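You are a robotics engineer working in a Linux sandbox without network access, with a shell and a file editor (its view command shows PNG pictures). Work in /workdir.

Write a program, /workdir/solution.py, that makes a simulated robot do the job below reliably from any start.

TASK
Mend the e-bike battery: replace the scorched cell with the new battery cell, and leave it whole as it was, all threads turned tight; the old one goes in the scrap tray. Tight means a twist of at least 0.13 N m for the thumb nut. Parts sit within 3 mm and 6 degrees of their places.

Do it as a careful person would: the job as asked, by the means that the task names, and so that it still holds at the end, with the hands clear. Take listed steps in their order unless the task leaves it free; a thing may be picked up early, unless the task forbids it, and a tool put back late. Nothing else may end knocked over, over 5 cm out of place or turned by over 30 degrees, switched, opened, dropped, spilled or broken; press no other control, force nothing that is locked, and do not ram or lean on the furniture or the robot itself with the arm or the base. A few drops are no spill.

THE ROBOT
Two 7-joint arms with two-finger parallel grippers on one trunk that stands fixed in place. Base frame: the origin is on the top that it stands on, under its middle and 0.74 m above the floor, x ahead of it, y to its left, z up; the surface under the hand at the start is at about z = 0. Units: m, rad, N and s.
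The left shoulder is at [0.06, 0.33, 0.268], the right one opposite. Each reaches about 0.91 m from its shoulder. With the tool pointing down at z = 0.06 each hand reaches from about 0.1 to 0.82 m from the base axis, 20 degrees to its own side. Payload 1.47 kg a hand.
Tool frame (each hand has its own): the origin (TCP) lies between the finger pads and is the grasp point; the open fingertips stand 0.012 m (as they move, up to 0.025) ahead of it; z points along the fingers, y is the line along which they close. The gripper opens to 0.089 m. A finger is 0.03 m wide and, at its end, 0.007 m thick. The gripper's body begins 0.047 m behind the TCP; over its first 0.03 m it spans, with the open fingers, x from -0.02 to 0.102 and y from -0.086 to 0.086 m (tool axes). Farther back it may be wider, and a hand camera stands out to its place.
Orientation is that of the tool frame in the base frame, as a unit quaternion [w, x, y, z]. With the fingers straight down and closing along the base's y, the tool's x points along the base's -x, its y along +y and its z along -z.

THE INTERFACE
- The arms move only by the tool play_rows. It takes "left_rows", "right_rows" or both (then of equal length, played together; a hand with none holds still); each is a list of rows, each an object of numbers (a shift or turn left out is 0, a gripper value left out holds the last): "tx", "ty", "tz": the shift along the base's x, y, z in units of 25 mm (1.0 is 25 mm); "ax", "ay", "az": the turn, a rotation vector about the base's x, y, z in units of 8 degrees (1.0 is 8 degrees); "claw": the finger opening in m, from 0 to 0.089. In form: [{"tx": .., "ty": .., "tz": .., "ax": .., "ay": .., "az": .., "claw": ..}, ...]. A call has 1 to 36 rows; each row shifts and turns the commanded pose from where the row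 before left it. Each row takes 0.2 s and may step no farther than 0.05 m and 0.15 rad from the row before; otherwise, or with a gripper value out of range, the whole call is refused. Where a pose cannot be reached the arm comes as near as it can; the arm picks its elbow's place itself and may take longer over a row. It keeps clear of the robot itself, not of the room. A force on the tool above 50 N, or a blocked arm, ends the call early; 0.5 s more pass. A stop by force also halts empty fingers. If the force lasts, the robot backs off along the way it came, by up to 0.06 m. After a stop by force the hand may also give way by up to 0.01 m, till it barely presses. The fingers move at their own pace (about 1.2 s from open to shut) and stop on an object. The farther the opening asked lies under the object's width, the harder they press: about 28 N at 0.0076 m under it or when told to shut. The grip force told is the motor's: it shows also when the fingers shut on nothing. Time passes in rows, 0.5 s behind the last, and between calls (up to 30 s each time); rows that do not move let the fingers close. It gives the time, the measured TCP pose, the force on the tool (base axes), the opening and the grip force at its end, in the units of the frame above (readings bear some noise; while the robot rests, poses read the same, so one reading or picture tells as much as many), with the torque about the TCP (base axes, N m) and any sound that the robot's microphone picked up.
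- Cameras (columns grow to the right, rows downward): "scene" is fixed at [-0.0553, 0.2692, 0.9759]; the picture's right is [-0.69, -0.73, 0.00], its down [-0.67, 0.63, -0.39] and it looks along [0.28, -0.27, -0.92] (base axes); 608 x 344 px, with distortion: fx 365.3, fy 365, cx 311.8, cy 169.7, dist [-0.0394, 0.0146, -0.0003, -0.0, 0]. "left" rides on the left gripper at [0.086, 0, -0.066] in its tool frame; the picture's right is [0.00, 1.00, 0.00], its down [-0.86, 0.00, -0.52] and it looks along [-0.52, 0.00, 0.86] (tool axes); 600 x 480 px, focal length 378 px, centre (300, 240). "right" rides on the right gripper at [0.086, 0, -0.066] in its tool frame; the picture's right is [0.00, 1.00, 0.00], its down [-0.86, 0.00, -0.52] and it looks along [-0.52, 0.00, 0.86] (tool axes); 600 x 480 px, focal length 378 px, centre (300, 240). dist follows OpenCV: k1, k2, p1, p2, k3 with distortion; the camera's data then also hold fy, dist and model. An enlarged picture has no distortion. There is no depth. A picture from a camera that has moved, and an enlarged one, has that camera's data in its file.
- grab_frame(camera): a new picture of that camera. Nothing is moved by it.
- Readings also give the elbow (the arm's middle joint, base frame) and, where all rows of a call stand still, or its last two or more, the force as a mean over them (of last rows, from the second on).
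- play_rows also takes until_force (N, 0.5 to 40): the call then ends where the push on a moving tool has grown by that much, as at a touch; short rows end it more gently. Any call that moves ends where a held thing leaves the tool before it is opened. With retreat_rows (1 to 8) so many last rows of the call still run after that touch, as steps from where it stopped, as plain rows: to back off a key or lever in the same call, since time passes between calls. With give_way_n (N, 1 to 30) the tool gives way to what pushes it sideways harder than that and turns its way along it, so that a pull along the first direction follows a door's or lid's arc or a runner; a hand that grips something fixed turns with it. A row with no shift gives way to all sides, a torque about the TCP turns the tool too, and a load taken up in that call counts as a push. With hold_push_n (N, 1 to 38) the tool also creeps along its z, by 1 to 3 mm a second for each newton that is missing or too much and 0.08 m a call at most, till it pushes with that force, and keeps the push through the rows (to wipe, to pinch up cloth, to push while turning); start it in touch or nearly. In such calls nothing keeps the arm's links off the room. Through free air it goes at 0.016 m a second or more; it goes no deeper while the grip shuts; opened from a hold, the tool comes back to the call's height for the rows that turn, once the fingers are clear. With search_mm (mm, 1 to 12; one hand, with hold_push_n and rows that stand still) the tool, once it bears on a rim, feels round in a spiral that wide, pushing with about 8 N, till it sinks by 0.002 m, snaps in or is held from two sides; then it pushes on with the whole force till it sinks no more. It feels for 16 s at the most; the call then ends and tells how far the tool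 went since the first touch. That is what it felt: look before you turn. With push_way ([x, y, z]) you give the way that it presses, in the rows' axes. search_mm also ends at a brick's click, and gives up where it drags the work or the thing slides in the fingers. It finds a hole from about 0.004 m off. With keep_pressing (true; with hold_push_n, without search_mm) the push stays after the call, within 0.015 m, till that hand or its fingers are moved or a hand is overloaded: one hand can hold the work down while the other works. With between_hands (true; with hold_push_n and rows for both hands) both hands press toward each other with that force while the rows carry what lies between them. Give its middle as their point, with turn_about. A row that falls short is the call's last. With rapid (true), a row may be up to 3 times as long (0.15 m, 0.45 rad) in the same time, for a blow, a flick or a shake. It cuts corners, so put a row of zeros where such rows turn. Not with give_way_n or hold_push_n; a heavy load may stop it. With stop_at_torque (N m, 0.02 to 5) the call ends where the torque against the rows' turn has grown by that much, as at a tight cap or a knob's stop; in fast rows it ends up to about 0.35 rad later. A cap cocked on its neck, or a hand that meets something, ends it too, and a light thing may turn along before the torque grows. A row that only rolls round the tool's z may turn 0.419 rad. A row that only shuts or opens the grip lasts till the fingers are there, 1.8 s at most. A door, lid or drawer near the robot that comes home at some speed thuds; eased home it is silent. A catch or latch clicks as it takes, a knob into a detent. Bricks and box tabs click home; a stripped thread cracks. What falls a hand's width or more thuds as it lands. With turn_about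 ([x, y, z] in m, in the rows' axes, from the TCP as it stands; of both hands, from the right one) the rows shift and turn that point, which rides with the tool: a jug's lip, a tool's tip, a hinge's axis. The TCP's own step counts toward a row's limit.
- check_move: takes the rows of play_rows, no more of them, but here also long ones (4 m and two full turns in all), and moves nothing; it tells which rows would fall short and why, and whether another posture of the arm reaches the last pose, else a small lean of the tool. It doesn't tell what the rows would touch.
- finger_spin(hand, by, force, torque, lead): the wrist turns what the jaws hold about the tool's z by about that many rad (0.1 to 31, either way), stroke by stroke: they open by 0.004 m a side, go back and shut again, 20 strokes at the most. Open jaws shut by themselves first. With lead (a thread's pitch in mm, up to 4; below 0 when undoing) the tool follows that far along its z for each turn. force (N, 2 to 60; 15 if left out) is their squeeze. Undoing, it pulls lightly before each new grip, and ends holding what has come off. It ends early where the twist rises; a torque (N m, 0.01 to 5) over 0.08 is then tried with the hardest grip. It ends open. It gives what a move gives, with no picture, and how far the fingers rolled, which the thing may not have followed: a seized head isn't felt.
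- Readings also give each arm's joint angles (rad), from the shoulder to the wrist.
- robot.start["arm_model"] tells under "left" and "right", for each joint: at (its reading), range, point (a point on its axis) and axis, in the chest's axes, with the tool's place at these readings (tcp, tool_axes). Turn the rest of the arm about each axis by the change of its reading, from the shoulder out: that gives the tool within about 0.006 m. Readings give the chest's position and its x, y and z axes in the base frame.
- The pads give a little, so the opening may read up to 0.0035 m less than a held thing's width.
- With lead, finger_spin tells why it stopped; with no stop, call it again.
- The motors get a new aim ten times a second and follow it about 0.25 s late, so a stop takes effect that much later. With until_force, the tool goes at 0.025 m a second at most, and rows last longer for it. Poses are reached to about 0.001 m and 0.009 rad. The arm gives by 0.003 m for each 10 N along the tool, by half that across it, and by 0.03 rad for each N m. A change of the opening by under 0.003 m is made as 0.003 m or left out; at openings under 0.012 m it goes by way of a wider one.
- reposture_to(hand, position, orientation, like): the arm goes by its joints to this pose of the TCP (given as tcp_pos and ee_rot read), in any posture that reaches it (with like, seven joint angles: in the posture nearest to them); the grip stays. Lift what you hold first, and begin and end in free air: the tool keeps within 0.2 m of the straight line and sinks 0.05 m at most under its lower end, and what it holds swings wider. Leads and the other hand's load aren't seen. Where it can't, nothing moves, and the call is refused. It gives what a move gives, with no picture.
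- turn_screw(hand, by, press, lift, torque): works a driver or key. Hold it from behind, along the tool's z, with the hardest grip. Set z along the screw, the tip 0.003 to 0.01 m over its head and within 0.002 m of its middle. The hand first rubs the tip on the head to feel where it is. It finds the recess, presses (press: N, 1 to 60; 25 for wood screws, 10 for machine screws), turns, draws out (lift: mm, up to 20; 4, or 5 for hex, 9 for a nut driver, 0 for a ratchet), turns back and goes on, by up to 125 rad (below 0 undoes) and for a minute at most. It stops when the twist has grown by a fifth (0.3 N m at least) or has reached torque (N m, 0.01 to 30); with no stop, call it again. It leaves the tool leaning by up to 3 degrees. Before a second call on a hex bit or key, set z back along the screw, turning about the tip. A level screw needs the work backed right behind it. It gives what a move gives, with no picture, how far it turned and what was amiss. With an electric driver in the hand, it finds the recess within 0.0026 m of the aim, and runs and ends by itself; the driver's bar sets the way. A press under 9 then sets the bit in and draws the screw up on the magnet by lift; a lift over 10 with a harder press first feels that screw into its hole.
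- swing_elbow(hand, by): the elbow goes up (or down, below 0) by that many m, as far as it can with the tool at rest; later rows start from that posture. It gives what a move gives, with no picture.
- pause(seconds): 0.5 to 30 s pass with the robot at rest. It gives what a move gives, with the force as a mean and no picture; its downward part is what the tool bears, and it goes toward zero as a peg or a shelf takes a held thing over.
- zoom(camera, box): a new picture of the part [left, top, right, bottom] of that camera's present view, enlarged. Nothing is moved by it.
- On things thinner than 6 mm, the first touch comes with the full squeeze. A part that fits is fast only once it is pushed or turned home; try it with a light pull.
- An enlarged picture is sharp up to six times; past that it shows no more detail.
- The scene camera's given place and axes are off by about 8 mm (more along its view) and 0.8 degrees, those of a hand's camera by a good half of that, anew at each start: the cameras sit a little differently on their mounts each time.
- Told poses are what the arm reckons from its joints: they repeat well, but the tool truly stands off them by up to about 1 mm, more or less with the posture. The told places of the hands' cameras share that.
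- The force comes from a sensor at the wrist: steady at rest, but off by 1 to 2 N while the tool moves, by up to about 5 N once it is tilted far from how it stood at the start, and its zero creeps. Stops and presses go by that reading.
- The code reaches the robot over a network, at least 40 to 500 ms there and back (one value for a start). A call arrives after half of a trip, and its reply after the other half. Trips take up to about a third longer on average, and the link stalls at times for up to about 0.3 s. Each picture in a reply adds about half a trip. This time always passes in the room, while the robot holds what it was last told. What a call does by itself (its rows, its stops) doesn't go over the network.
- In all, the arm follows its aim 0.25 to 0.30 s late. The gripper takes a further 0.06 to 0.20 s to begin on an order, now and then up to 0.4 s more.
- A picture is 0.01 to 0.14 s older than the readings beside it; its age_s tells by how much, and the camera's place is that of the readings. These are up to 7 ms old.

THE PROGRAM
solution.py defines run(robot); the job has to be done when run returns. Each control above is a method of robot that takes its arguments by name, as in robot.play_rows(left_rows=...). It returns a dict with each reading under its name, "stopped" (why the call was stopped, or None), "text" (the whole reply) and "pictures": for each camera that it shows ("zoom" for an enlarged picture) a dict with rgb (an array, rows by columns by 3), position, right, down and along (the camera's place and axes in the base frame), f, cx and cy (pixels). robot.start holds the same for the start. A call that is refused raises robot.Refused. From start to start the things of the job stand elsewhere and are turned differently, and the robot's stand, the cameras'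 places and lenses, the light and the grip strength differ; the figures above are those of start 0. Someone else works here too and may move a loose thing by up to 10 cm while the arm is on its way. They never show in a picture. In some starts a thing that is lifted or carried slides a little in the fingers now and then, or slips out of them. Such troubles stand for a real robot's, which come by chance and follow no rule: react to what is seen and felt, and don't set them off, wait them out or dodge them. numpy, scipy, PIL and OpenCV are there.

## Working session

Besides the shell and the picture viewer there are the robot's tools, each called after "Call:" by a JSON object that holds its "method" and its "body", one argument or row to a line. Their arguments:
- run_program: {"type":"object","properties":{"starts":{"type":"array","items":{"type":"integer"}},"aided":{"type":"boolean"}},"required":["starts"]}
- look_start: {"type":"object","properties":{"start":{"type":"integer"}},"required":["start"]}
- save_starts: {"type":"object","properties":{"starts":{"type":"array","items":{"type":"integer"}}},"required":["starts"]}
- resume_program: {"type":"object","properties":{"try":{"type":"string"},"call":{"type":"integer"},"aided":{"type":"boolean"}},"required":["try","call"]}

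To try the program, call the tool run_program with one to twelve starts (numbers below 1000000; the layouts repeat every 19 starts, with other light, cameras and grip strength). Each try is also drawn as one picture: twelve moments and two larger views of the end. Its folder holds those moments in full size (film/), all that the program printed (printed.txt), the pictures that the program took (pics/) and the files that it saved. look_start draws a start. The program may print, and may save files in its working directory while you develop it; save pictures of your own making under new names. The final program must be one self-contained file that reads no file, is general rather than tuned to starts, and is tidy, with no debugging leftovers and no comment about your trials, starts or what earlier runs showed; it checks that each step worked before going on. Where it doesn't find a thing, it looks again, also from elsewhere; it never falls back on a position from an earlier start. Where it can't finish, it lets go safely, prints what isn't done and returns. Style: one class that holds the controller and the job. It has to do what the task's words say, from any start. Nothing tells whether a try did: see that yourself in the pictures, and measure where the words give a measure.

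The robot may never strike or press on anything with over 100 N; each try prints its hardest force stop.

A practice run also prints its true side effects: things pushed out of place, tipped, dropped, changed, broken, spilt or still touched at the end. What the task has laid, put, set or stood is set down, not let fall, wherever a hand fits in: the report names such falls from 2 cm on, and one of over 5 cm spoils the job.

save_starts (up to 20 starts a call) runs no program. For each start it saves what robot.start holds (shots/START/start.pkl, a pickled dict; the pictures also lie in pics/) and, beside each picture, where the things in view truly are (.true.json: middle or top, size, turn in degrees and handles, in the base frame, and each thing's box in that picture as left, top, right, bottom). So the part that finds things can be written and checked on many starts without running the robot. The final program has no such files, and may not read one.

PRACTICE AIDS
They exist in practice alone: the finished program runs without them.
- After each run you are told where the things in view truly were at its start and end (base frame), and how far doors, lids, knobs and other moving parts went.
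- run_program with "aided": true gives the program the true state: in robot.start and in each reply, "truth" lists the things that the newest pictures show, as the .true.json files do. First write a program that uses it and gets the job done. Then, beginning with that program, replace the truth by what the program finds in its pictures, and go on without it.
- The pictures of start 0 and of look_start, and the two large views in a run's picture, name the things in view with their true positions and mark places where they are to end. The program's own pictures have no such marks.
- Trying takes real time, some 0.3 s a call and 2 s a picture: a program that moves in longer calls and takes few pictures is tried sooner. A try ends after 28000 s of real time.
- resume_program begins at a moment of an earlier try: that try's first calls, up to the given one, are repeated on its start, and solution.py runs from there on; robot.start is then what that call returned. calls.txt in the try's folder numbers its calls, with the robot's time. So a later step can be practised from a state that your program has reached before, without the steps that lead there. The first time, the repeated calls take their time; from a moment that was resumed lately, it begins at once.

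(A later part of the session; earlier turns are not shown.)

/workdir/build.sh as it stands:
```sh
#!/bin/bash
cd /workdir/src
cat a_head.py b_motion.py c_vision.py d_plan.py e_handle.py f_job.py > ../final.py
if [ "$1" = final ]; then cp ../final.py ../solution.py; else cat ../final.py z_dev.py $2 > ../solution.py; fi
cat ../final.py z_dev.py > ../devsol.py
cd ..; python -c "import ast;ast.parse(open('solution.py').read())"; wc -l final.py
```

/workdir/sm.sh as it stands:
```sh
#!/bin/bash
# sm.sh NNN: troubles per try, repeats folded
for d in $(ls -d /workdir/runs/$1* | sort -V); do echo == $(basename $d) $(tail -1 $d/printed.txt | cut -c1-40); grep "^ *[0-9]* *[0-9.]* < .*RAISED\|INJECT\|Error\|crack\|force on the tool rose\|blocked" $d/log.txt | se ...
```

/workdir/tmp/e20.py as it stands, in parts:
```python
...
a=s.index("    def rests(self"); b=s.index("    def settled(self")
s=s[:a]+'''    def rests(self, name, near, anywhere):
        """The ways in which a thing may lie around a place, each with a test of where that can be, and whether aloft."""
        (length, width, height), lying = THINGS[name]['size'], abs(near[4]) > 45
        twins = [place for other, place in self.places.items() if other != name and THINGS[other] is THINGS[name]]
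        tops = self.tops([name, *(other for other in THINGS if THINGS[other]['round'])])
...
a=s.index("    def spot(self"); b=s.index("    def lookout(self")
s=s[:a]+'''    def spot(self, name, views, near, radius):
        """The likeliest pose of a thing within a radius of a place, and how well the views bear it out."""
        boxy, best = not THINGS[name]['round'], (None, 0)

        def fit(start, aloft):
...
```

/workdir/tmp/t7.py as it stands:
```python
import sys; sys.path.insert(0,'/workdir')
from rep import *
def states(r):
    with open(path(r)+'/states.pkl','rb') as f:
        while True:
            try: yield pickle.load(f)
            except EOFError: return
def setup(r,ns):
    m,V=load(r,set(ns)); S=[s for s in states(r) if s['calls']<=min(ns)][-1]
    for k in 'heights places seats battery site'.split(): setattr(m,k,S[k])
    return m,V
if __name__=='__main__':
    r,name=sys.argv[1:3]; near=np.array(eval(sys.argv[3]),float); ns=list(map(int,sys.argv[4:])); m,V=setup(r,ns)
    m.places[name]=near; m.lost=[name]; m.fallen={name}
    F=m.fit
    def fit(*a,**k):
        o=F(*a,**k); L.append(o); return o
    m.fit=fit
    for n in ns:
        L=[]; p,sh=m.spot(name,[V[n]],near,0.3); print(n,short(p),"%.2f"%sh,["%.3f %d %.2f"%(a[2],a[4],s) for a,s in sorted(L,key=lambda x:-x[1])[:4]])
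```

```bash
cd /workdir && cat src/f_job.py src/z_dev.py
```

```text
    # ---- The job ----

    def take_off(self, name):
        """Take the cover, a nut or the bar off the battery and set it down on the table."""
        if name not in self.places:
            self.places[name] = self.on_axis(*SEATS[name])
        if self.seated(name) or self.on_battery(self.places[name], 0.03) or self.in_tray(self.places[name]):
            if 'nut' in name and self.seated(name):
                self.unscrew(name)
            else:
                self.fetch(name)
            self.put_aside()

    def open_cover(self):
        self.take_off('cover')
        self.set_battery(self.seats['cover'])
        self.places.update({name: self.on_axis(*SEATS[name]) for name in ('bar', 'first nut', 'second nut')})

    def grip_suits(self):
        """Whether the held thing can go to its place as it is gripped; a nut must be known to lie flat."""
        name, tool = self.held['name'], self.tool_for(np.zeros(5))
        lean, aside = {'cover': (5, 0.01), 'bar': (30, 0.1), 'old cell': (180, 0.1), 'new cell': (20, 0.004)}.get(name, (5, 0.002))
        unsure = 'nut' in name and name in self.fallen
        return abs(tool[4]) < lean and np.hypot(*tool[:2]) < aside and not self.held['twist'] and not unsure

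    def bring(self, name, deliver, tilt=0.0):
        """Take a thing and deliver it. Till the grip suits that, set it down on the table and take it anew."""
        for _ in range(4):
            self.fetch(name, tilt)
            if self.held['on_rim']:
                self.tip_over(1)
            elif self.grip_suits() and deliver():
                return
            if self.held:
                self.put_aside()
        raise RuntimeError(f'the {name} cannot be brought to its place')

    def find_old_cell(self):
        first, second = self.seats['first nut'], self.seats['second nut']
        self.set_battery(pose((first + second) / 2, bearing(first - second)))
        share = self.inspect_row()[1]
        green, brown = share('green', 0.036, 0.054), share('brown', 0.036, 0.054)
        self.site = np.argmax(brown - green)
        self.must(bool(green[self.site] < 0.4), 'no cell looks scorched')
        self.must(bool(share('red', 0.066, 0.073)[self.site] > 0.4), 'the new cell would have to go in upside down')
        self.places['old cell'] = self.on_axis(CELL_SITES[self.site], CELL_HEIGHT)

    def scrap_old_cell(self):
        self.find_tray()
        fell, self.fallen = 'old cell' in self.fallen, self.fallen - {'old cell'}
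        if fell or not self.in_tray(self.places['old cell']):
            spare = apart(self.places['tray'], self.posts['right']) + 0.02 - 0.235
            tilt = 0 if spare > 0 else np.degrees(np.arcsin(max(spare / WRIST, -0.5))) - 3
            self.bring('old cell', self.set_in_tray, tilt)
            self.find_tray()
            self.find('old cell')
            self.must(bool(self.in_tray(self.places['old cell'])), 'the old cell is not in the tray')

    def find_tray(self):
        self.work_with('right')
        self.move(WIDE)
        tray = self.places['tray']
        away = (tray[:2] - self.posts['right']) / apart(tray, self.posts['right'])
        self.approach([pose((*(tray[:2] + out * away), up), self.radial_yaw(tray) + off)]
                      for up, out, off in itertools.product((0.2, 0.3), (0, 0.04, 0.08, 0.12), (0, 45, -45)))
        self.find('tray')

    def set_in_tray(self):
        """Carry the held cell over the tray, see that the tray is still there, and set the cell down in it."""
        if self.hover(self.tray_places(), ('tray',)) is None:
            return False
        place, share = self.spot('tray', [self.look()], self.places['tray'], 0.14)
        if share > 0.58 and apart(place, self.places['tray']) > 0.012:
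            self.places['tray'] = place
        return self.put(self.tray_places(), ('tray',))

    def tray_places(self):
        """Places in the tray for the held cell: upright, or lying if that is how it was taken."""
        tray, lean, (width, _, length) = self.places['tray'], self.held['tilt'], CELL['size']
        if abs(lean) > 58:
            return [pose((*tray[:2], TRAY_FLOOR + width / 2), tray[3] + flip, -90 * np.sign(lean)) for flip in (0, 180)]
        away = (tray[:2] - self.posts['right']) / apart(tray, self.posts['right'])
        return [pose((*(tray[:2] + out * away), TRAY_FLOOR + length / 2), self.radial_yaw(tray) + off)
                for out in (0, 0.012, 0.022) for off in sorted(range(-180, 180, 30), key=abs)]

    def fit_new_cell(self):
        name = 'new cell'
        self.seats[name] = self.seats['old cell']
        if not self.seated(name) or self.places[name][2] > CELL_HEIGHT + 0.007:
            self.bring(name, lambda: self.seat((self.over_seat(self.battery[3] + flip) for flip in (0, 180)), 0.008))
            self.let_go()
        self.find(name)
        self.must(bool(self.seated(name) and self.places[name][2] < CELL_HEIGHT + 0.007),
                  'the new cell is not in its seat')

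    def put_on(self, name):
        if 'nut' in name:
            self.bring(name, lambda: self.screw_on(name))
            return
        self.bring(name, lambda: self.seat([self.over_seat()], 0.0045 if name == 'cover' else 0.003))
        if name == 'cover':
            self.press_home()
        self.let_go()

    def recover(self):
        """After a setback: set down what is held, or open the fingers and draw back. Look for what was lost."""
        if self.held:
            self.put_aside()
        else:
            self.move(min(max(0.04, float(self.sensed('grip_width')) + 0.01), WIDE), slack=0.1)
            self.move(backed(self.aim, np.clip(0.16 - self.aim[2], 0, 0.08)), slack=0.1)
        while self.lost:
            self.find(self.lost[-1])
            self.lost.pop()

    def give_up(self):
        """Let go safely: at a free place or, failing that, on whatever is under the hand."""
        if self.held and self.attempt(self.put_aside, 1) and self.held:
            self.move(raised(self.aim, -self.aim[2]), step=0.005, slack=1, until_force=5)
            self.let_go()
        self.stand_ready()

    def attempt(self, step, tries=8):
        """Do a step, recovering from setbacks. Gives the last trouble if it does not work."""
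        last = None
        for _ in range(tries):
            try:
                if last:
                    self.recover()
                step()
                return None
            except RuntimeError as trouble:
                last = trouble
        return last

    def run(self):
        steps = [('look the table over', self.survey), ('take the cover off', self.open_cover),
                 *((f'take the {name} off', lambda name=name: self.take_off(name))
                   for name in ('first nut', 'second nut', 'bar')),
                 ('find the scorched cell', self.find_old_cell),
                 ('put the scorched cell in the scrap tray', self.scrap_old_cell),
                 ('fit the new cell', self.fit_new_cell),
                 *((f'put the {name} back on', lambda name=name: self.put_on(name))
                   for name in ('bar', 'second nut', 'first nut', 'cover'))]
        for done, (title, step) in enumerate(steps):
            trouble = self.attempt(step)
            if trouble:
                self.attempt(self.give_up, 2)
                print(f'Stopped because {trouble}. Not done:', '; '.join(title for title, _ in steps[done:]))
                return
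        self.attempt(self.stand_ready, 2)
        print('The battery is mended.')


def run(robot):
    BatteryMender(robot).run()


# ======== development only ========
import pickle, sys, time, traceback
np.set_printoptions(precision=4, suppress=True, linewidth=220)


INJECT = 0.13


class Recorder:
    def __init__(self, robot, out):
        self._r, self._o, self.start, self.Refused = robot, out, robot.start, robot.Refused
        pickle.dump(robot.start, out); out.flush()

    def __getattr__(self, name):
        def f(**a):
            try:
                r = getattr(self._r, name)(**a)
            except self._r.Refused as e:
                pickle.dump((name, a, str(e)), self._o); self._o.flush(); raise
            pickle.dump((name, a, dict(r)), self._o); self._o.flush()
            return r
        return f


def short(v):
    if isinstance(v, np.ndarray): return np.array2string(v, precision=4, suppress_small=True, separator=' ', max_line_width=999).replace('  ', ' ')
    if isinstance(v, dict) and 'rgb' in v: return '<view %s>' % v.get('n')
    if isinstance(v, list) and len(v) > 2 and isinstance(v[0], dict): return '<%d views>' % len(v)
    if isinstance(v, (list, tuple)): return '[' + ', '.join(short(x) for x in v[:6]) + (', ..]' if len(v) > 6 else ']')
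    if isinstance(v, (float, np.floating)): return '%.4g' % v
    if callable(v) or hasattr(v, '__next__'): return '~'
    return str(v)[:200]


class Dev(BatteryMender):
    depth, calls, pics, truth = 0, 0, 0, {}

    def __init__(self, robot, log='log.txt'):
        self.log = open(log, 'w'); self.t0 = time.time(); self.drops = 0
        self.dice = np.random.default_rng(int(robot.start['pictures']['scene']['rgb'].sum()) if 'scene' in robot.start.get('pictures', {}) else 0)
        super().__init__(robot)

    def say(self, *a):
        print('%4d %6.1f ' % (self.calls, self.reading['time_s']) + ' ' * self.depth + ' '.join(map(str, a)), file=self.log, flush=True)

    def call(self, control, **a):
        self.calls += 1
        r = super().call(control, **a)
        if control == 'check_move':
            if 'every row' not in r['text']: self.say('check:', r['text'][:230].replace('\n', ' '))
        elif control != 'grab_frame':
            h = self.hand; extra = [l for l in r['text'].split('\n') if l and not l.startswith(('left_', 'right_', 'chest', 'head', 'time_s', 'stops so', 'right joints', 'left joints'))]
            self.say(control[:4], len(a.get(h + '_rows', ())), {k: v for k, v in a.items() if k not in (h + '_rows', 'hand', 'orientation')} or '', 'aim', short(self.aim), 'at', r[h + '_tcp_pos'], 'w', r[h + '_grip_width'], 'g', r[h + '_grip_force'], 'F', r[h + '_force'], 'J', str(np.round(r[h + '_joint angles'], 1).tolist()).replace(' ', ''), '!! ' + ' | '.join(extra)[:260] if extra else '')
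        elif r.get('truth'):
            for t in r['truth']:
                if 'centre' in t and self.truth.get(t['name']) != (t['centre'], t.get('yaw'), t.get('tilt')):
                    self.truth[t['name']] = (t['centre'], t.get('yaw'), t.get('tilt'))
                    if not self.held: self.say('TRUTH', t['name'], *self.truth[t['name']])
        return r

    step, skip = -1, 0

    def dump(self):
        keys = 'heights places seats lost fallen spent battery site lens_error table_tone hand aim aim_axes held calls step'.split()
        with open('states.pkl' if self.log.name == 'log.txt' else '/dev/null', 'ab') as f: pickle.dump({k: getattr(self, k) for k in keys}, f)

    def attempt(self, step, *a):
        if a: return super().attempt(step, *a)
        self.step += 1
        if self.step < self.skip: return None
        self.dump(); past = []

        def once():
            try: step()
            except RuntimeError as e:
                past.append(str(e))
                if len(past) > 2 and len(set(past[-3:])) == 1 and 'slipped' not in past[-1]: raise TimeoutError(past[-1])
                raise
        try: return super().attempt(once)
        except TimeoutError as e: return e

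    def move(self, *path, **k):
        if INJECT and self.held and not k and len(path) > 4 and self.dice.random() < INJECT and self.drops < 4:
            self.drops += 1
            rows = self.rows(path, self.pace(), TURN); n = int(self.dice.integers(0, len(rows) - 2))
            self.say('INJECT', self.held['name'], n, 'of', len(rows))
            rows = rows[:n + 2]; rows[n] = dict(rows[n], claw=min(self.held['width'] + 0.01, WIDE))
            for first in range(0, len(rows), 36): self.call('play_rows', **{self.hand + '_rows': rows[first:first + 36]})
            self.call('play_rows', **{self.hand + '_rows': [{'claw': 0.0}]}); self.follow(); self.check_load()
            raise RuntimeError('injected, but still held')
        return super().move(*path, **k)

    def grab(self):
        v = super().grab(); v['n'] = self.calls; return v


def traced(name, brief=False):
    def f(self, *a, **k):
        if name in ('recover', 'seat', 'put_aside'): self.dump()
        if not brief: self.say('>', name, *map(short, a), *('%s=%s' % (x, short(y)) for x, y in k.items()))
        self.depth += 1; t = time.process_time()
        try:
            r = getattr(BatteryMender, name)(self, *a, **k)
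        except RuntimeError as e:
            self.depth -= 1; self.say('<', name, 'RAISED', e); raise
        self.depth -= 1
        if brief or r is not None: self.say('<', name, *(map(short, a) if brief else ()), '=', short(r), '(%.1fs)' % (time.process_time() - t) if time.process_time() - t > 0.5 else '')
        return r
    setattr(Dev, name, f)


for _n in 'survey find pick put seat unscrew screw_on take_off put_on scrap_old_cell fit_new_cell work_with recover let_go approach inspect_row measure_load fetch find_old_cell cell_in_seat put_aside tip_over give_up'.split():
    if hasattr(BatteryMender, _n): traced(_n)
for _n in 'fit spot touch_down comes_off sunk sag'.split():
    traced(_n, True)


def run(robot):
    m = Dev(Recorder(robot, open('rec.pkl', 'wb')))
    try:
        m.run()
    except Exception:
        traceback.print_exc(file=m.log); print('CRASH', traceback.format_exc()[-100:])
    m.say('END real %.0f s' % (time.time() - m.t0), 'lens', short(m.lens_error['right'])); m.log.flush()
```

```bash
cd /workdir && ./build.sh final && ./sm.sh 046 | cut -c1-260
```

```text
1475 final.py
== 046_start242 The battery is mended.
49 INJECT cover 5 of 16; 51 the cover slipped; 232 INJECT new cell 9 of 15; 234 the new cell slipped
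== 046_start243 Stopped because the second nut cannot be
240 INJECT second nut 14 of 18; 242 the second nut slipped; 312 INJECT second nut 1 of 9; 314 the second nut slipped; 389 the second nut cannot be brought to its place x2; 496 INJECT second nut 0 of 9; 498 the second nut slipped; 573 the second nut cannot be b
== 046_start244 Stopped because there is no way to the o
172 INJECT old cell 1 of 17; 174 the old cell slipped; 201 there is no way to the old cell x3
== 046_start245 Stopped because the second nut does not
88 the first nut slipped; 151 INJECT second nut 12 of 18; 153 the second nut slipped; 298 the second nut does not go into its seat x3
== 046_start246 The battery is mended.
204 the new cell slipped
== 046_start247 Stopped because the bar does not stay in
128 INJECT second nut 8 of 25; 130 the second nut slipped; 152 INJECT bar 3 of 11; 154 the bar slipped; 301 the bar does not stay in sight x3
== 046_start248 The battery is mended.
49 the cover slipped; 252 the second nut does not go into its seat x2; 405 the cover has slid in the fingers
== 046_start249 The battery is mended.
88 INJECT first nut 8 of 17; 90 the first nut slipped; 147 INJECT bar 1 of 16; 149 the bar slipped; 167 INJECT bar 6 of 17; 169 the bar slipped; 225 INJECT new cell 3 of 13; 227 the new cell slipped; 333 the bar sits askew in the hand x2; 373 the fingers met s
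== 046_start250 Stopped because there is no way to the s
123 INJECT second nut 7 of 36; 125 the second nut slipped; 136 there is no way to the second nut x3
== 046_start251 Stopped because there is no way to the f
88 INJECT first nut 2 of 18; 90 the first nut slipped; 178 INJECT old cell 11 of 19; 180 the old cell slipped; 256 INJECT bar 9 of 14; 258 the bar slipped; 381 the first nut slipped; 396 there is no way to the first nut x3
== 046_start252 Stopped because the cover does not stay
49 INJECT cover 8 of 17; 51 the cover slipped; 412 the cover does not stay in sight x3
== 046_start253 The battery is mended.
185 INJECT old cell 17 of 23; 187 the old cell slipped; 211 INJECT old cell 1 of 5; 213 the old cell slipped; 232 the fingers met something on the way to the old cell
```

Call:
{"method": "run_program", "body": {
  "starts": [254,255,256]
}}

```text
start 254: the program ran to its end; ended at 830 s after 463 calls; force stops 0; side effects: none; picture: runs/047_start254/film.png
truly, at the start (base frame, m): battery cell middle [0.066, 0.16, 0.035], turned 60.0 degrees; battery cover middle [0.175, 0.13, 0.06], turned -90.0 degrees; pack scrap top [0.142, -0.151, 0.004], turned -112.0 degrees; battery leaflet middle [0.405, 0.244, 0.133], turned -73.0 degrees
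truly, at the end (base frame, m): battery cell middle [0.175, 0.142, 0.043], turned 91.0 degrees; battery cover middle [0.175, 0.13, 0.06], turned -90.0 degrees; scorched cell middle [0.143, -0.15, 0.039], turned -115.0 degrees; pack scrap top [0.142, -0.151, 0.004], turned -112.0 degrees
The battery is mended.

start 255: the program ran to its end; ended at 458 s after 208 calls; force stops 0; side effects: none; picture: runs/047_start255/film.png
truly, at the start (base frame, m): battery cell middle [0.443, 0.303, 0.035], turned 10.0 degrees; battery cover middle [0.275, 0.08, 0.06], turned -90.0 degrees; pack scrap top [0.257, -0.248, 0.004], turned -81.0 degrees; battery leaflet middle [0.483, 0.001, 0.133], turned -92.0 degrees; scrap tray middle [0.257, -0.248, 0.013], turned -81.0 degrees; cell block middle [0.275, 0.41, 0.011], turned -90.0 degrees
truly, at the end (base frame, m): 
Stopped because there is no way to the second nut. Not done: take the second nut off; take the bar off; find the scorched cell; put the scorched cell in the scrap tray; fit the new cell; put the bar back on; put the second nut back on; put the first nut back on; put the cover back on

start 256: the program ran to its end; ended at 2555 s after 2549 calls; force stops 0; side effects: none; picture: runs/047_start256/film.png
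truly, at the start (base frame, m): battery cell middle [0.149, 0.305, 0.035], turned 153.0 degrees; battery cover middle [0.275, 0.13, 0.06], turned -90.0 degrees; pack scrap top [0.143, -0.111, 0.004], turned -57.0 degrees; cell block middle [0.275, 0.46, 0.011], turned -90.0 degrees; battery leaflet middle [0.485, 0.001, 0.133], turned -70.0 degrees
truly, at the end (base frame, m): 
Stopped because there is no room to turn the second nut over. Not done: put the second nut back on; put the first nut back on; put the cover back on
```

View /workdir/runs/047_start255/film.png

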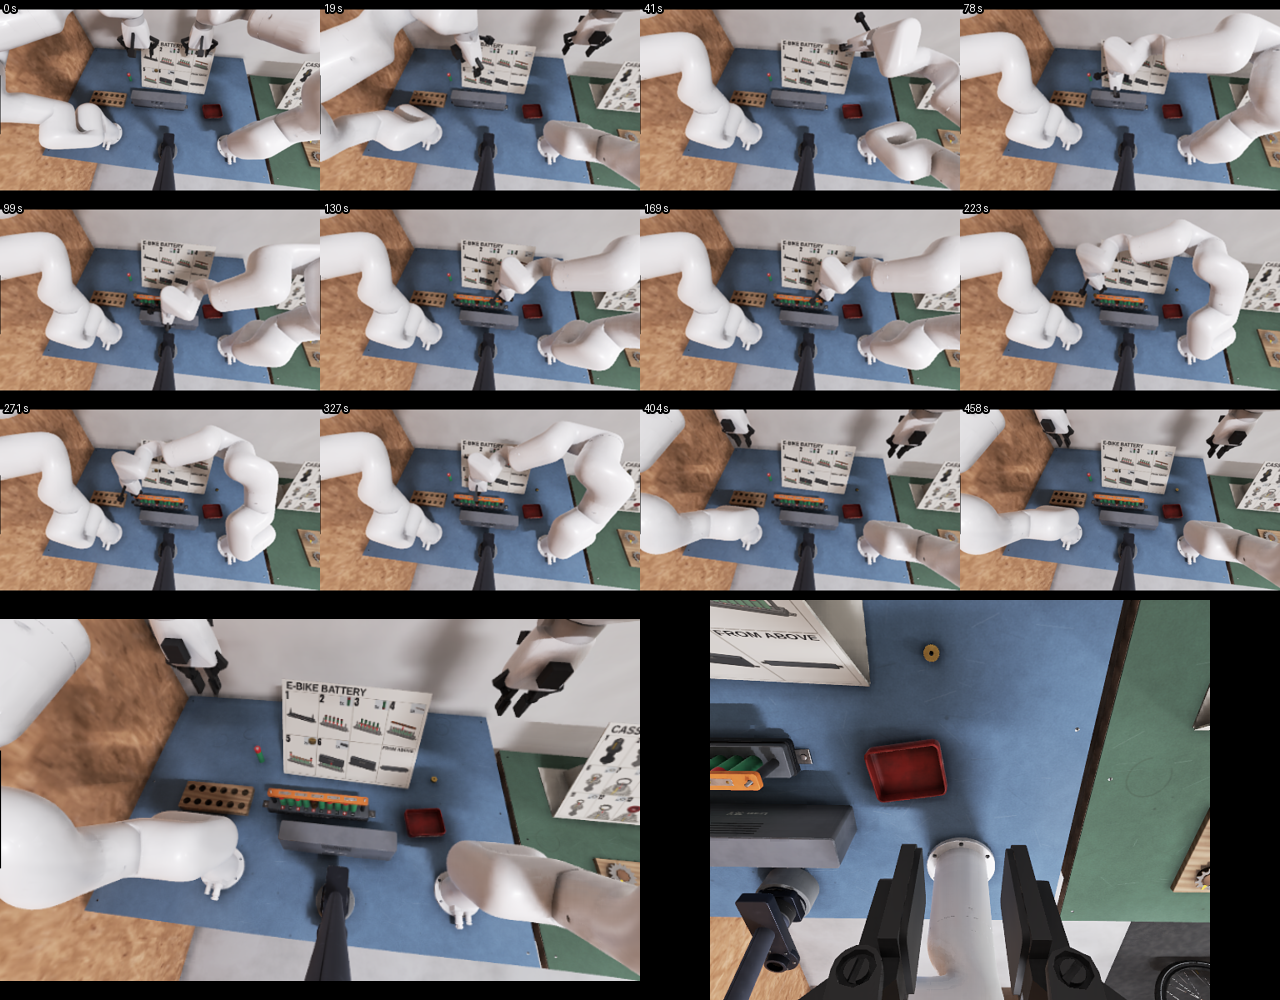

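```bash
cd /workdir && sed -i 's/^INJECT = .*/INJECT = 0.0/' src/z_dev.py; ./build.sh; ls runs/047_start255; sed -n 100,215p runs/047_start255/calls.txt | cut -c1-150
```

```text
1475 final.py
calls.txt
film
film.png
pics
printed.txt
solution.py
100 229.1 s play_rows
101 229.4 s grab_frame
102 230.5 s play_rows
103 232.5 s play_rows
104 234.0 s play_rows
105 234.3 s grab_frame
106 235.4 s play_rows
107 240.4 s play_rows
108 246.4 s play_rows
109 252.3 s play_rows
110 259.0 s play_rows
111 264.9 s play_rows
112 270.6 s play_rows
113 276.6 s play_rows
114 282.2 s play_rows
115 289.1 s play_rows
116 294.9 s play_rows
117 301.5 s play_rows
118 302.9 s play_rows
119 303.9 s play_rows
120 310.0 s play_rows
121 311.4 s play_rows
122 312.4 s play_rows
123 318.3 s play_rows
124 320.4 s play_rows
125 322.0 s play_rows
126 322.7 s check_move
127 324.2 s reposture_to
128 324.4 s check_move
129 327.1 s play_rows
130 328.6 s play_rows
131 329.8 s play_rows
132 330.2 s grab_frame
133 331.6 s play_rows
134 333.3 s play_rows
135 334.0 s check_move
136 334.5 s check_move
137 336.3 s play_rows
138 339.6 s reposture_to
139 343.1 s reposture_to
140 344.9 s play_rows
141 346.6 s play_rows
142 348.4 s play_rows
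143 349.4 s play_rows
144 350.4 s reposture_to
145 353.6 s reposture_to
146 354.6 s reposture_to
147 356.0 s play_rows
148 357.7 s play_rows
149 359.0 s reposture_to
150 362.3 s reposture_to
151 363.2 s play_rows
152 365.0 s play_rows
153 366.5 s play_rows
154 367.4 s play_rows
155 368.4 s reposture_to
156 371.6 s reposture_to
157 372.6 s reposture_to
158 373.8 s play_rows
159 375.6 s play_rows
160 376.9 s reposture_to
161 380.1 s reposture_to
162 381.1 s play_rows
163 382.9 s play_rows
164 384.7 s play_rows
165 385.6 s play_rows
166 386.6 s reposture_to
167 389.8 s reposture_to
168 390.8 s reposture_to
169 392.1 s play_rows
170 393.8 s play_rows
171 395.1 s reposture_to
172 398.4 s reposture_to
173 399.3 s play_rows
174 401.1 s play_rows
175 402.9 s play_rows
176 403.9 s play_rows
177 404.9 s reposture_to
178 408.1 s reposture_to
179 409.1 s reposture_to
180 410.7 s play_rows
181 412.7 s play_rows
182 414.0 s reposture_to
183 417.3 s reposture_to
184 418.3 s play_rows
185 419.8 s play_rows
186 421.6 s play_rows
187 422.6 s play_rows
188 423.5 s reposture_to
189 426.8 s reposture_to
190 427.8 s reposture_to
191 428.9 s play_rows
192 430.7 s play_rows
193 432.0 s reposture_to
194 435.3 s reposture_to
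195 436.3 s play_rows
196 438.1 s play_rows
197 439.9 s play_rows
198 440.9 s play_rows
199 441.8 s reposture_to
200 445.1 s reposture_to
201 446.1 s reposture_to
202 447.4 s play_rows
203 449.2 s play_rows
204 450.5 s reposture_to
205 453.7 s reposture_to
206 454.7 s play_rows
207 456.3 s play_rows
208 457.6 s reposture_to
```

```bash
cd /workdir && ls runs/047_start255/film runs/047_start255/pics | tr '\n' ' '; echo; ls runs/047_start256/pics | wc -l; python - <<'E'
from PIL import Image
import glob
f=sorted(glob.glob('runs/047_start255/pics/*right*.png'))
print(f[-3:])
ims=[Image.open(x) for x in f[-2:]]
W=Image.new('RGB',(1200,480))
for i,m in enumerate(ims): W.paste(m,(600*i,0))
W.save('tmp/a.png')
E
```

```text
runs/047_start255/film: 00_0s.png 01_19s.png 02_41s.png 03_78s.png 04_99s.png 05_130s.png 06_169s.png 07_223s.png 08_271s.png 09_327s.png 10_404s.png 11_458s.png  runs/047_start255/pics: 000_left.json 000_left.png 000_right.json 000_right.png 000_scene.json 000_scene.png 011_left.json 011_left.png 014_left.json 014_left.png 016_left.json 016_left.png 019_left.json 019_left.png 021_left.json 021_left.png 029_right.json 029_right.png 031_right.json 031_right.png 034_right.json 034_right.png 036_right.json 036_right.png 038_right.json 038_right.png 041_right.json 041_right.png 043_right.json 043_right.png 048_right.json 048_right.png 052_right.json 052_right.png 057_right.json 057_right.png 059_right.json 059_right.png 070_right.json 070_right.png 075_right.json 075_right.png 080_right.json 080_right.png 085_right.json 085_right.png 115_right.json 115_right.png 121_right.json 121_right.png 125_right.json 125_right.png 129_right.json 129_right.png 162_right.json 162_right.png 
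176
['runs/047_start255/pics/125_right.png', 'runs/047_start255/pics/129_right.png', 'runs/047_start255/pics/162_right.png']
```

View /workdir/runs/047_start256/film.png

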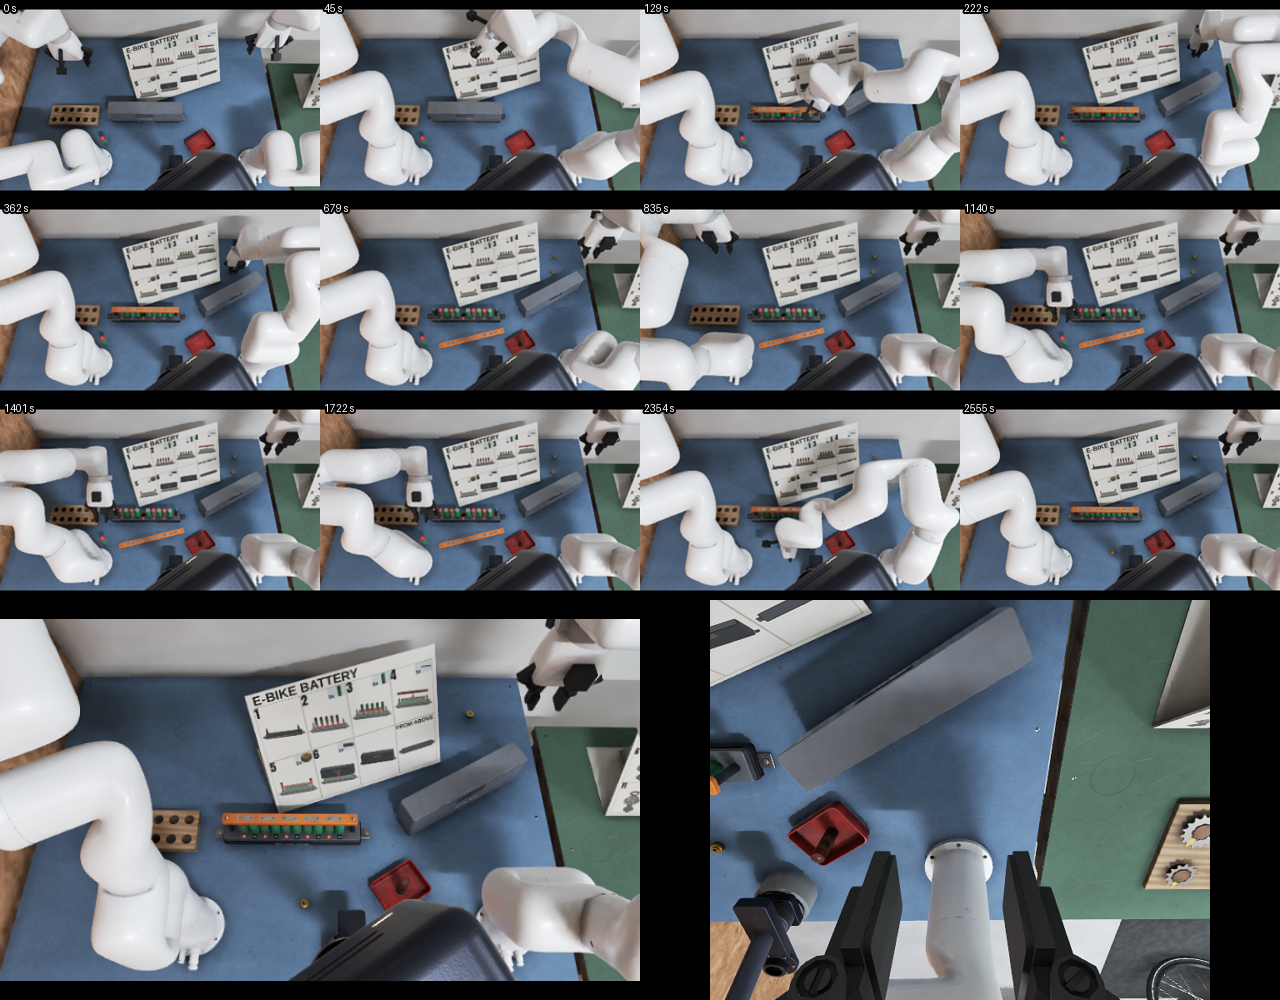

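```bash
cd /workdir && awk '{print $4}' runs/047_start256/calls.txt | uniq -c | awk '{n+=$1; printf "%s%s ", substr($2,1,2), ($1>1?$1:""); if (NR%40==0) printf "[%d]\n", n}' | head -60; ls -d runs/*start9 runs/*start199 runs/*start218 runs/*start237 runs/*start28 2>/dev/null; for r in runs/*start237 runs/*start218; do tail -1 $r/log.txt; done
```

```text
pl re2 pl re pl2 gr pl gr pl gr pl gr pl gr re3 pl2 gr pl gr pl gr pl gr pl gr pl gr pl gr pl ch pl gr ch pl gr pl3 gr pl gr [47]
pl2 ch pl5 gr pl ch pl gr pl3 gr pl3 gr pl20 ch pl5 gr pl ch pl2 gr pl3 gr pl3 gr pl20 ch pl6 gr pl ch pl2 gr ch pl gr pl3 gr pl gr pl2 [152]
ch pl4 gr ch pl gr pl ch pl gr pl ch pl4 gr pl gr pl2 ch pl gr ch pl6 ch pl gr2 pl ch re3 ch22 re2 ch18 re2 ch68 re ch20 re2 ch2 re3 ch76 re4 [415]
ch2 pl ch19 re3 ch85 re2 ch5 re2 ch6 re ch49 re3 ch2 re4 ch23 re3 ch26 pl re2 pl ch11 re5 ch9 re5 ch5 re6 ch3 re6 ch15 re6 ch8 re6 ch2 re6 ch3 re6 ch3 re6 ch5 re4 [775]
ch5 re6 ch4 re6 ch14 re6 ch15 re6 ch3 re6 ch5 re4 ch7 re6 ch4 re6 ch14 re6 ch15 re6 ch3 re6 ch3 pl gr ch2 pl ch9 re4 ch23 re6 ch3 re6 ch3 re5 ch3 re6 ch3 re5 ch3 [1015]
re4 ch3 re4 ch5 re3 ch19 re3 ch3 re5 ch3 re5 ch3 re5 ch3 re5 ch3 re5 ch3 re4 ch9 re3 ch15 re6 ch3 re6 ch3 re6 ch3 re6 ch3 re5 ch3 re5 ch3 re5 ch3 re6 ch3 re5 ch5 [1209]
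re3 ch10 re3 ch10 re5 ch3 re5 ch5 re5 ch3 re5 ch3 re5 ch3 re4 ch3 re3 ch7 re4 ch5 re4 ch3 re4 ch3 re5 ch7 re5 ch5 re4 ch6 re4 ch3 re5 ch8 re5 ch5 re4 ch3 re3 ch3 [1392]
re3 ch3 re3 ch7 re4 ch4 pl ch pl ch13 re5 ch3 re6 ch25 re6 ch3 re6 ch3 re5 ch3 re5 ch3 re5 ch3 re6 ch3 re5 ch3 re6 ch3 re5 ch5 re3 ch21 re4 ch3 re6 ch3 re5 ch3 [1597]
re5 ch3 re5 ch3 re6 ch3 re5 ch3 re5 ch3 re5 ch5 re3 ch21 re4 ch3 re6 ch3 re5 ch3 re5 ch3 re5 ch3 re5 ch3 re5 ch3 re5 ch3 re4 ch9 re2 ch3 re2 ch3 re4 ch3 re4 ch8 [1778]
re5 ch3 re5 ch3 re6 ch3 re5 ch3 re5 ch3 re4 ch3 re3 ch5 re4 ch5 re4 ch9 re4 ch5 re5 ch13 re5 ch5 re5 ch3 re5 ch3 re4 ch3 re3 ch6 re2 ch3 re6 ch5 pl2 ch pl ch [1946]
pl re3 pl ch3 re3 ch25 re2 ch2 re3 ch26 re2 ch2 re3 ch2 re2 ch2 re5 ch2 re3 ch4 re5 ch24 re3 ch2 re3 ch2 re2 ch2 re5 ch2 re3 ch4 re5 ch25 re2 ch2 re4 ch2 re2 ch2 [2143]
re4 ch2 re3 ch4 re5 ch23 re4 ch2 re6 ch2 re3 ch2 re4 ch2 re3 ch4 re3 ch pl gr ch pl gr pl5 ch pl ch pl4 gr pl ch pl gr ch pl gr pl7 ch pl gr [2255]
pl4 ch pl gr pl ch re3 ch pl gr ch pl gr pl5 ch pl gr pl5 ch pl2 gr ch pl gr pl7 ch pl2 gr pl6 ch pl5 gr pl ch pl gr ch pl gr pl7 [2331]
ch pl gr pl6 ch pl5 gr pl ch re3 ch pl gr ch pl gr pl7 ch pl3 gr pl ch pl gr ch pl gr pl5 ch pl ch pl4 gr pl ch pl gr ch pl gr [2397]
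pl5 ch pl4 gr pl ch pl gr ch pl gr pl7 ch pl gr pl3 ch pl4 gr pl ch pl gr ch pl gr pl7 ch pl gr pl4 ch pl4 gr pl ch re3 ch pl gr [2469]
ch pl gr pl7 ch pl gr pl3 ch pl4 gr pl ch pl gr ch pl gr pl7 ch pl gr pl6 ch pl4 gr pl ch pl gr ch pl gr pl7 ch pl gr pl3 ch pl4 [2545]
gr ch pl re runs/016_start9
runs/017_start9
runs/018_start9
runs/024_start9
runs/032_start199
runs/033_start199
runs/034_start199
runs/039_start199
runs/040_start199
runs/041_start199
runs/042_start218
runs/043_start237
runs/044_start237
 103  181.5 END real 304 s lens [ 0.0006 -0.0023 -0.009 -0.0007 0.0009 0.0036]
 456  922.0 END real 987 s lens [ 0.0006 -0.0023 -0.009 -0.0007 0.0009 0.0036]
 434  714.2 END real 1216 s lens [0.0002 0.0026 0.0141 0.0014 0.0003 0.001 ]
```

View /workdir/tmp/a.png

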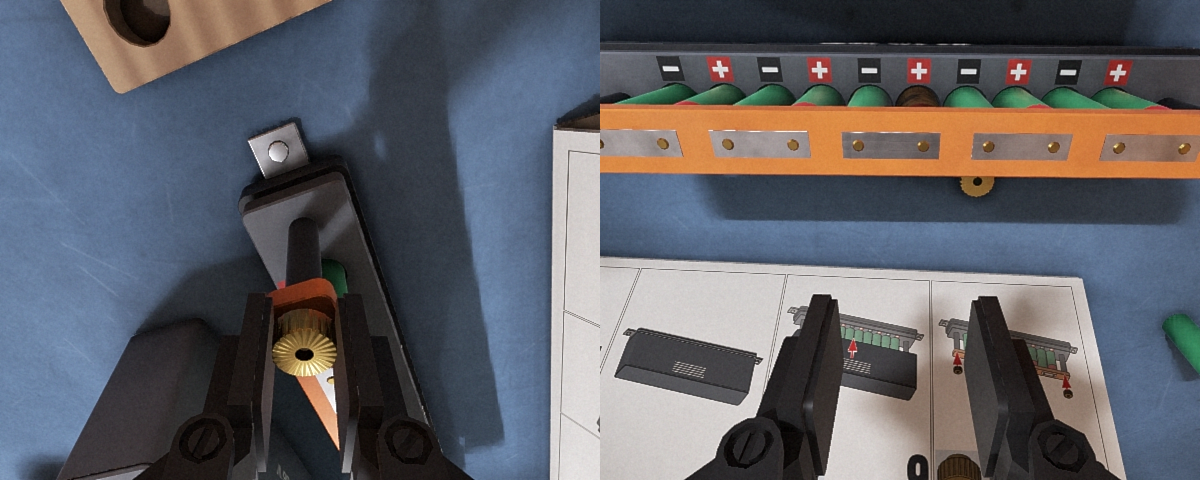

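```bash
cd /workdir && ./lg.sh 044_start237 0 460 200 | grep -n -A40 "> fit_new_cell" | head -70; cat lg.sh; cat tmp/m2.py; cat tmp/st.py
```

```text
83: 190 419.4 > fit_new_cell
84- 190 419.4 > fetch new cell 0
85- 190 419.4 > pick new cell ~ 0.042
86- 192 421.7 check: right row 15: the arm would meet the robot's body; short by 0.037 m and 0.0 rad; another posture of the arm reaches the last pose)
87-   ...51 checks
88- 257 456.6 < approach = [[0.1737 0.2844 0.1469 -217.6367 -15.], [0.1655 0.2907 0.1082 -217.6367 -15.], [0.1573 0.297 0.0696 -217.6367 -15.], [0.1573 0.297 0.0776 -217.6367 -15.], [0.1675 0.2891 0.1259
89- 258 456.6 < spot new cell [<view 258>] [0.1453 0.3062 0.035 -180. 0.] 0.14 = [0.1444 0.3058 0.035 -180. 0.] 
90- 266 468.5 > put_aside
91- 266 468.5 > put ~
92- 270 475.7 < approach = [[0.236 -0.0854 0.1066 -74.7853 -15.], [0.236 -0.0854 0.0696 -74.7853 -15.], [0.2306 -0.0654 0.1469 -74.7853 -15.], [0.236 -0.0854 0.0696 -74.7853 -15.]] 
93- 271 478.7 play 14 {'until_force': 3.0} aim [0.236 -0.0854 0.0516 -74.7853 -15.] at [0.2364, -0.0855, 0.0683] w 0.0204 g 28.3 F [-0.1, 0.2, 0.5] J [1.8,-0.2,-0.7,2.7,-0.4,0.8,-0.5] !! stopped in row 1
94- 271 478.7 < touch_down [0.236 -0.0854 0.0696 -74.7853 -15.] = -0.001291 
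95- 274 481.2 TRUTH thumb nut [0.61, -0.323, 0.007] 133.0 0
96- 274 481.2 < spot new cell [<view 274>] [0.2403 -0.1001 0.0337 -75.1389 0.] 0.14 = [0.2407 -0.1021 0.035 0. 0.] 
97- 274 481.2 > fetch new cell 0
98- 274 481.2 > pick new cell ~ 0.042
99- 277 489.8 < approach = [[0.2407 -0.1021 0.15 -263.4191 0.], [0.2407 -0.1021 0.11 -263.4191 0.], [0.2407 -0.1021 0.07 -263.4191 0.], [0.2407 -0.1021 0.07 -173.4191 0.], [0.2407 -0.1021 0.092 -173.4191
100- 278 489.8 < spot new cell [<view 278>] [0.2407 -0.1021 0.035 0. 0.] 0.14 = [0.2397 -0.1002 0.035 0. 0.] 
101- 288 503.2 > seat ~ 0.008
102- 290 508.0 < approach = [[0.2745 0.1432 0.18 -89.7853 0.], [0.2745 0.1432 0.0775 -89.7853 0.]] 
103- 290 508.0 > measure_load
104- 291 508.0 < sunk <view 291> [0.2744 0.1435 0.1447 -89.9534 0.0065] = -0.001 
105- 293 514.6 play 30 {'until_force': 3.0} aim [0.2745 0.1432 0.0595 -89.7853 0.] at [0.2743, 0.1432, 0.0966] w 0.0208 g 28.3 F [-0.2, 0.6, 0.4] J [1.5,0.4,-0.4,2.0,0.2,0.8,-0.6] !! stopped in row 23: to
106- 293 514.6 < touch_down [0.2745 0.1432 0.0775 -89.7853 0.] = 0.0191 
107- 294 515.8 play 10 {'until_force': 6} aim [0.2745 0.1432 0.0595 -89.7853 0.] at [0.2747, 0.1428, 0.0966] w 0.0208 g 27.9 F [-0.3, -0.3, 0.7] J [1.5,0.4,-0.4,2.0,0.2,0.8,-0.6] !! stopped in row 3: touc
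108- 294 515.8 < touch_down [0.2745 0.1432 0.0775 -89.7853 0.] 6 = 0.0191 
109- 295 521.0 play 3 {'hold_push_n': 8, 'search_mm': 5, 'push_way': [0, 0, -1]} aim [0.2747 0.1428 0.0966 -89.9998 -0.081] at [0.2722, 0.1439, 0.0787] w 0.0208 g 28.2 F [0.6, 0.0, 0.4] J [1.5,0.4,-0.4,2.
110- 298 524.4 > cell_in_seat new cell
111- 298 524.4 > inspect_row
112- 300 528.8 < approach = [[0.2229 0.1307 0.19 0.2147 0.]] 
113- 301 528.8 < inspect_row = [<view 301>, ~] 
114- 301 528.8 < sunk <view 301> [0.2745 0.1432 0.043 -89.7853 0.] = -0.0005 
115- 301 528.8 < cell_in_seat = [0.2745 0.1432 0.0435 -89.7853 0.] 
116- 301 528.8 > put_on bar
117- 301 528.8 > fetch bar 0
118- 301 528.8 > pick bar ~ 0.045
119- 304 534.7 < approach = [[0.198 -0.0284 0.1374 -75.1063 0.], [0.1697 0.0779 0.1374 -75.1063 0.], [0.1697 0.0779 0.0274 -75.1063 0.], [0.1697 0.0779 0.0494 -75.1063 0.], [0.1697 0.0779 0.0494 -75.1063 
120- 305 534.7 < spot bar [<view 305>] [0.1697 0.0779 0.0043 -75.1063 0.] 0.14 = [0.1696 0.079 0.0043 -75.1431 0.] (0.5s)
121- 313 547.1 > seat [[[0.2722 0.1316 0.1414 -89.7572 -0.3], [0.2722 0.1316 0.1077 -89.7572 -0.3]]] 0.003
122- 315 550.3 < approach = [[0.2722 0.1316 0.1414 -89.7572 -0.3], [0.2722 0.1316 0.1077 -89.7572 -0.3]] 
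123- 315 550.3 > measure_load
#!/bin/bash
# lg.sh run from to [width]: log without plain moves; runs of check lines are folded
f=$(ls -d /workdir/runs/$1 | head -1)/log.txt
awk -v n=${2:-34} -v m=${3:-99999} '($1>=n && $1<=m) || !($1 ~ /^[0-9]+$/)' $f | grep -v ' play .*J \[[-0-9.,]*\] $' | grep -v '> approach\|> work_with\|  repo \|TRUTH battery cell\|< fit \|comes_off = False\|> let_go\|> find\|< put = True\|< pick = True\|< seat =' | sed 's/  */ /g; s/\[ /[/g; s/ \]/]/g; s/ (right hand)//; s/the force on the tool changed by as much.*/touch/; s/the torque grew by.*/torque/; s/ hand would fall short: row [0-9, ]*(/ /' | awk '/check:/{c++; if(c==1) print; next} {if(c>1) print "   ..." c " checks"; c=0; print} END{if(c>1) print "   ..." c " checks"}' | cut -c1-${4:-200}
"""m2.py run:call[:name=x,y,z,yaw,tilt] ...: go on with the mock from a recorded state"""
import sys; sys.path.insert(0,'/workdir'); sys.path.insert(0,'/workdir/tmp')
from mock import *
from t7 import states
for a in sys.argv[1:]:
    r,n,*more=a.split(':'); s=[s for s in states(r) if s['calls']<=int(n)][-1]; step=s.pop('step'); s.pop('calls')
    s['posts']={h:np.array(next(records(r))['arm_model'][h]['point'][0][:2]) for h in LENS_PLACE}
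    m=Mock(s,True); m.lost=[]; k=[0]
    for e in more: name,v=e.split('='); m.places[name]=np.array(eval(v),float)
    if m.held: m.w=m.held['width']; m.held.setdefault('on_rim',False)
    def attempt(f,tries=1):
        k[0]+=1
        if k[0]==step+1:
            try:
                if m.held: m.put_aside()
                f()
            except RuntimeError as e: print('   FAILED',e)
    m.attempt=attempt; t=time.time(); print('==',a); m.run(); print('%.0fs'%(time.time()-t))
"""st.py run call: state at a call, map to tmp/a.png"""
import sys; sys.path.insert(0,'/workdir')
from rep import *
def state(run,call):
    st=None
    with open(path(run)+'/states.pkl','rb') as f:
        while True:
            try: s=pickle.load(f)
            except EOFError: break
            if s['calls']<=call: st=s
    return st
def mender(run,call):
    m=BatteryMender(Fake(next(records(run)))); m.__dict__.update(state(run,call)); return m
if __name__=='__main__':
    ims=[]
    for a in sys.argv[1:]:
        r,c=a.split(':'); m=mender(r,int(c)); print(a,m.calls,{k:v.round(3).tolist() for k,v in m.places.items() if k not in FIXTURES})
        im=cv2.applyColorMap((np.clip(m.ground((),0)/0.3,0,1)**.5*255).astype(np.uint8),cv2.COLORMAP_JET)
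        im[map_cells(m.aim[:2])]=255
        ims.append(cv2.resize(im[::-1,::-1],None,fx=2,fy=2,interpolation=cv2.INTER_NEAREST))
    mont(ims,2)
```

Call:
{"method": "run_program", "body": {
  "starts": [255],
  "aided": true
}}

```text
start 255: the program ran to its end; ended at 955 s after 411 calls; force stops 0; side effects: none; picture: runs/048_start255/film.png
truly, at the start (base frame, m): battery cell middle [0.443, 0.303, 0.035], turned 10.0 degrees; battery cover middle [0.275, 0.08, 0.06], turned -90.0 degrees; pack scrap top [0.257, -0.248, 0.004], turned -81.0 degrees; battery leaflet middle [0.483, 0.001, 0.133], turned -92.0 degrees; scrap tray middle [0.257, -0.248, 0.013], turned -81.0 degrees; cell block middle [0.275, 0.41, 0.011], turned -90.0 degrees
truly, at the end (base frame, m): battery cell middle [0.276, 0.092, 0.043], turned 102.0 degrees; battery cover middle [0.275, 0.08, 0.06], turned -90.0 degrees; scorched cell middle [0.258, -0.247, 0.039], turned -157.0 degrees; pack scrap top [0.257, -0.248, 0.004], turned -81.0 degrees; scrap tray middle [0.257, -0.248, 0.013], turned -81.0 degrees
The battery is mended.
```

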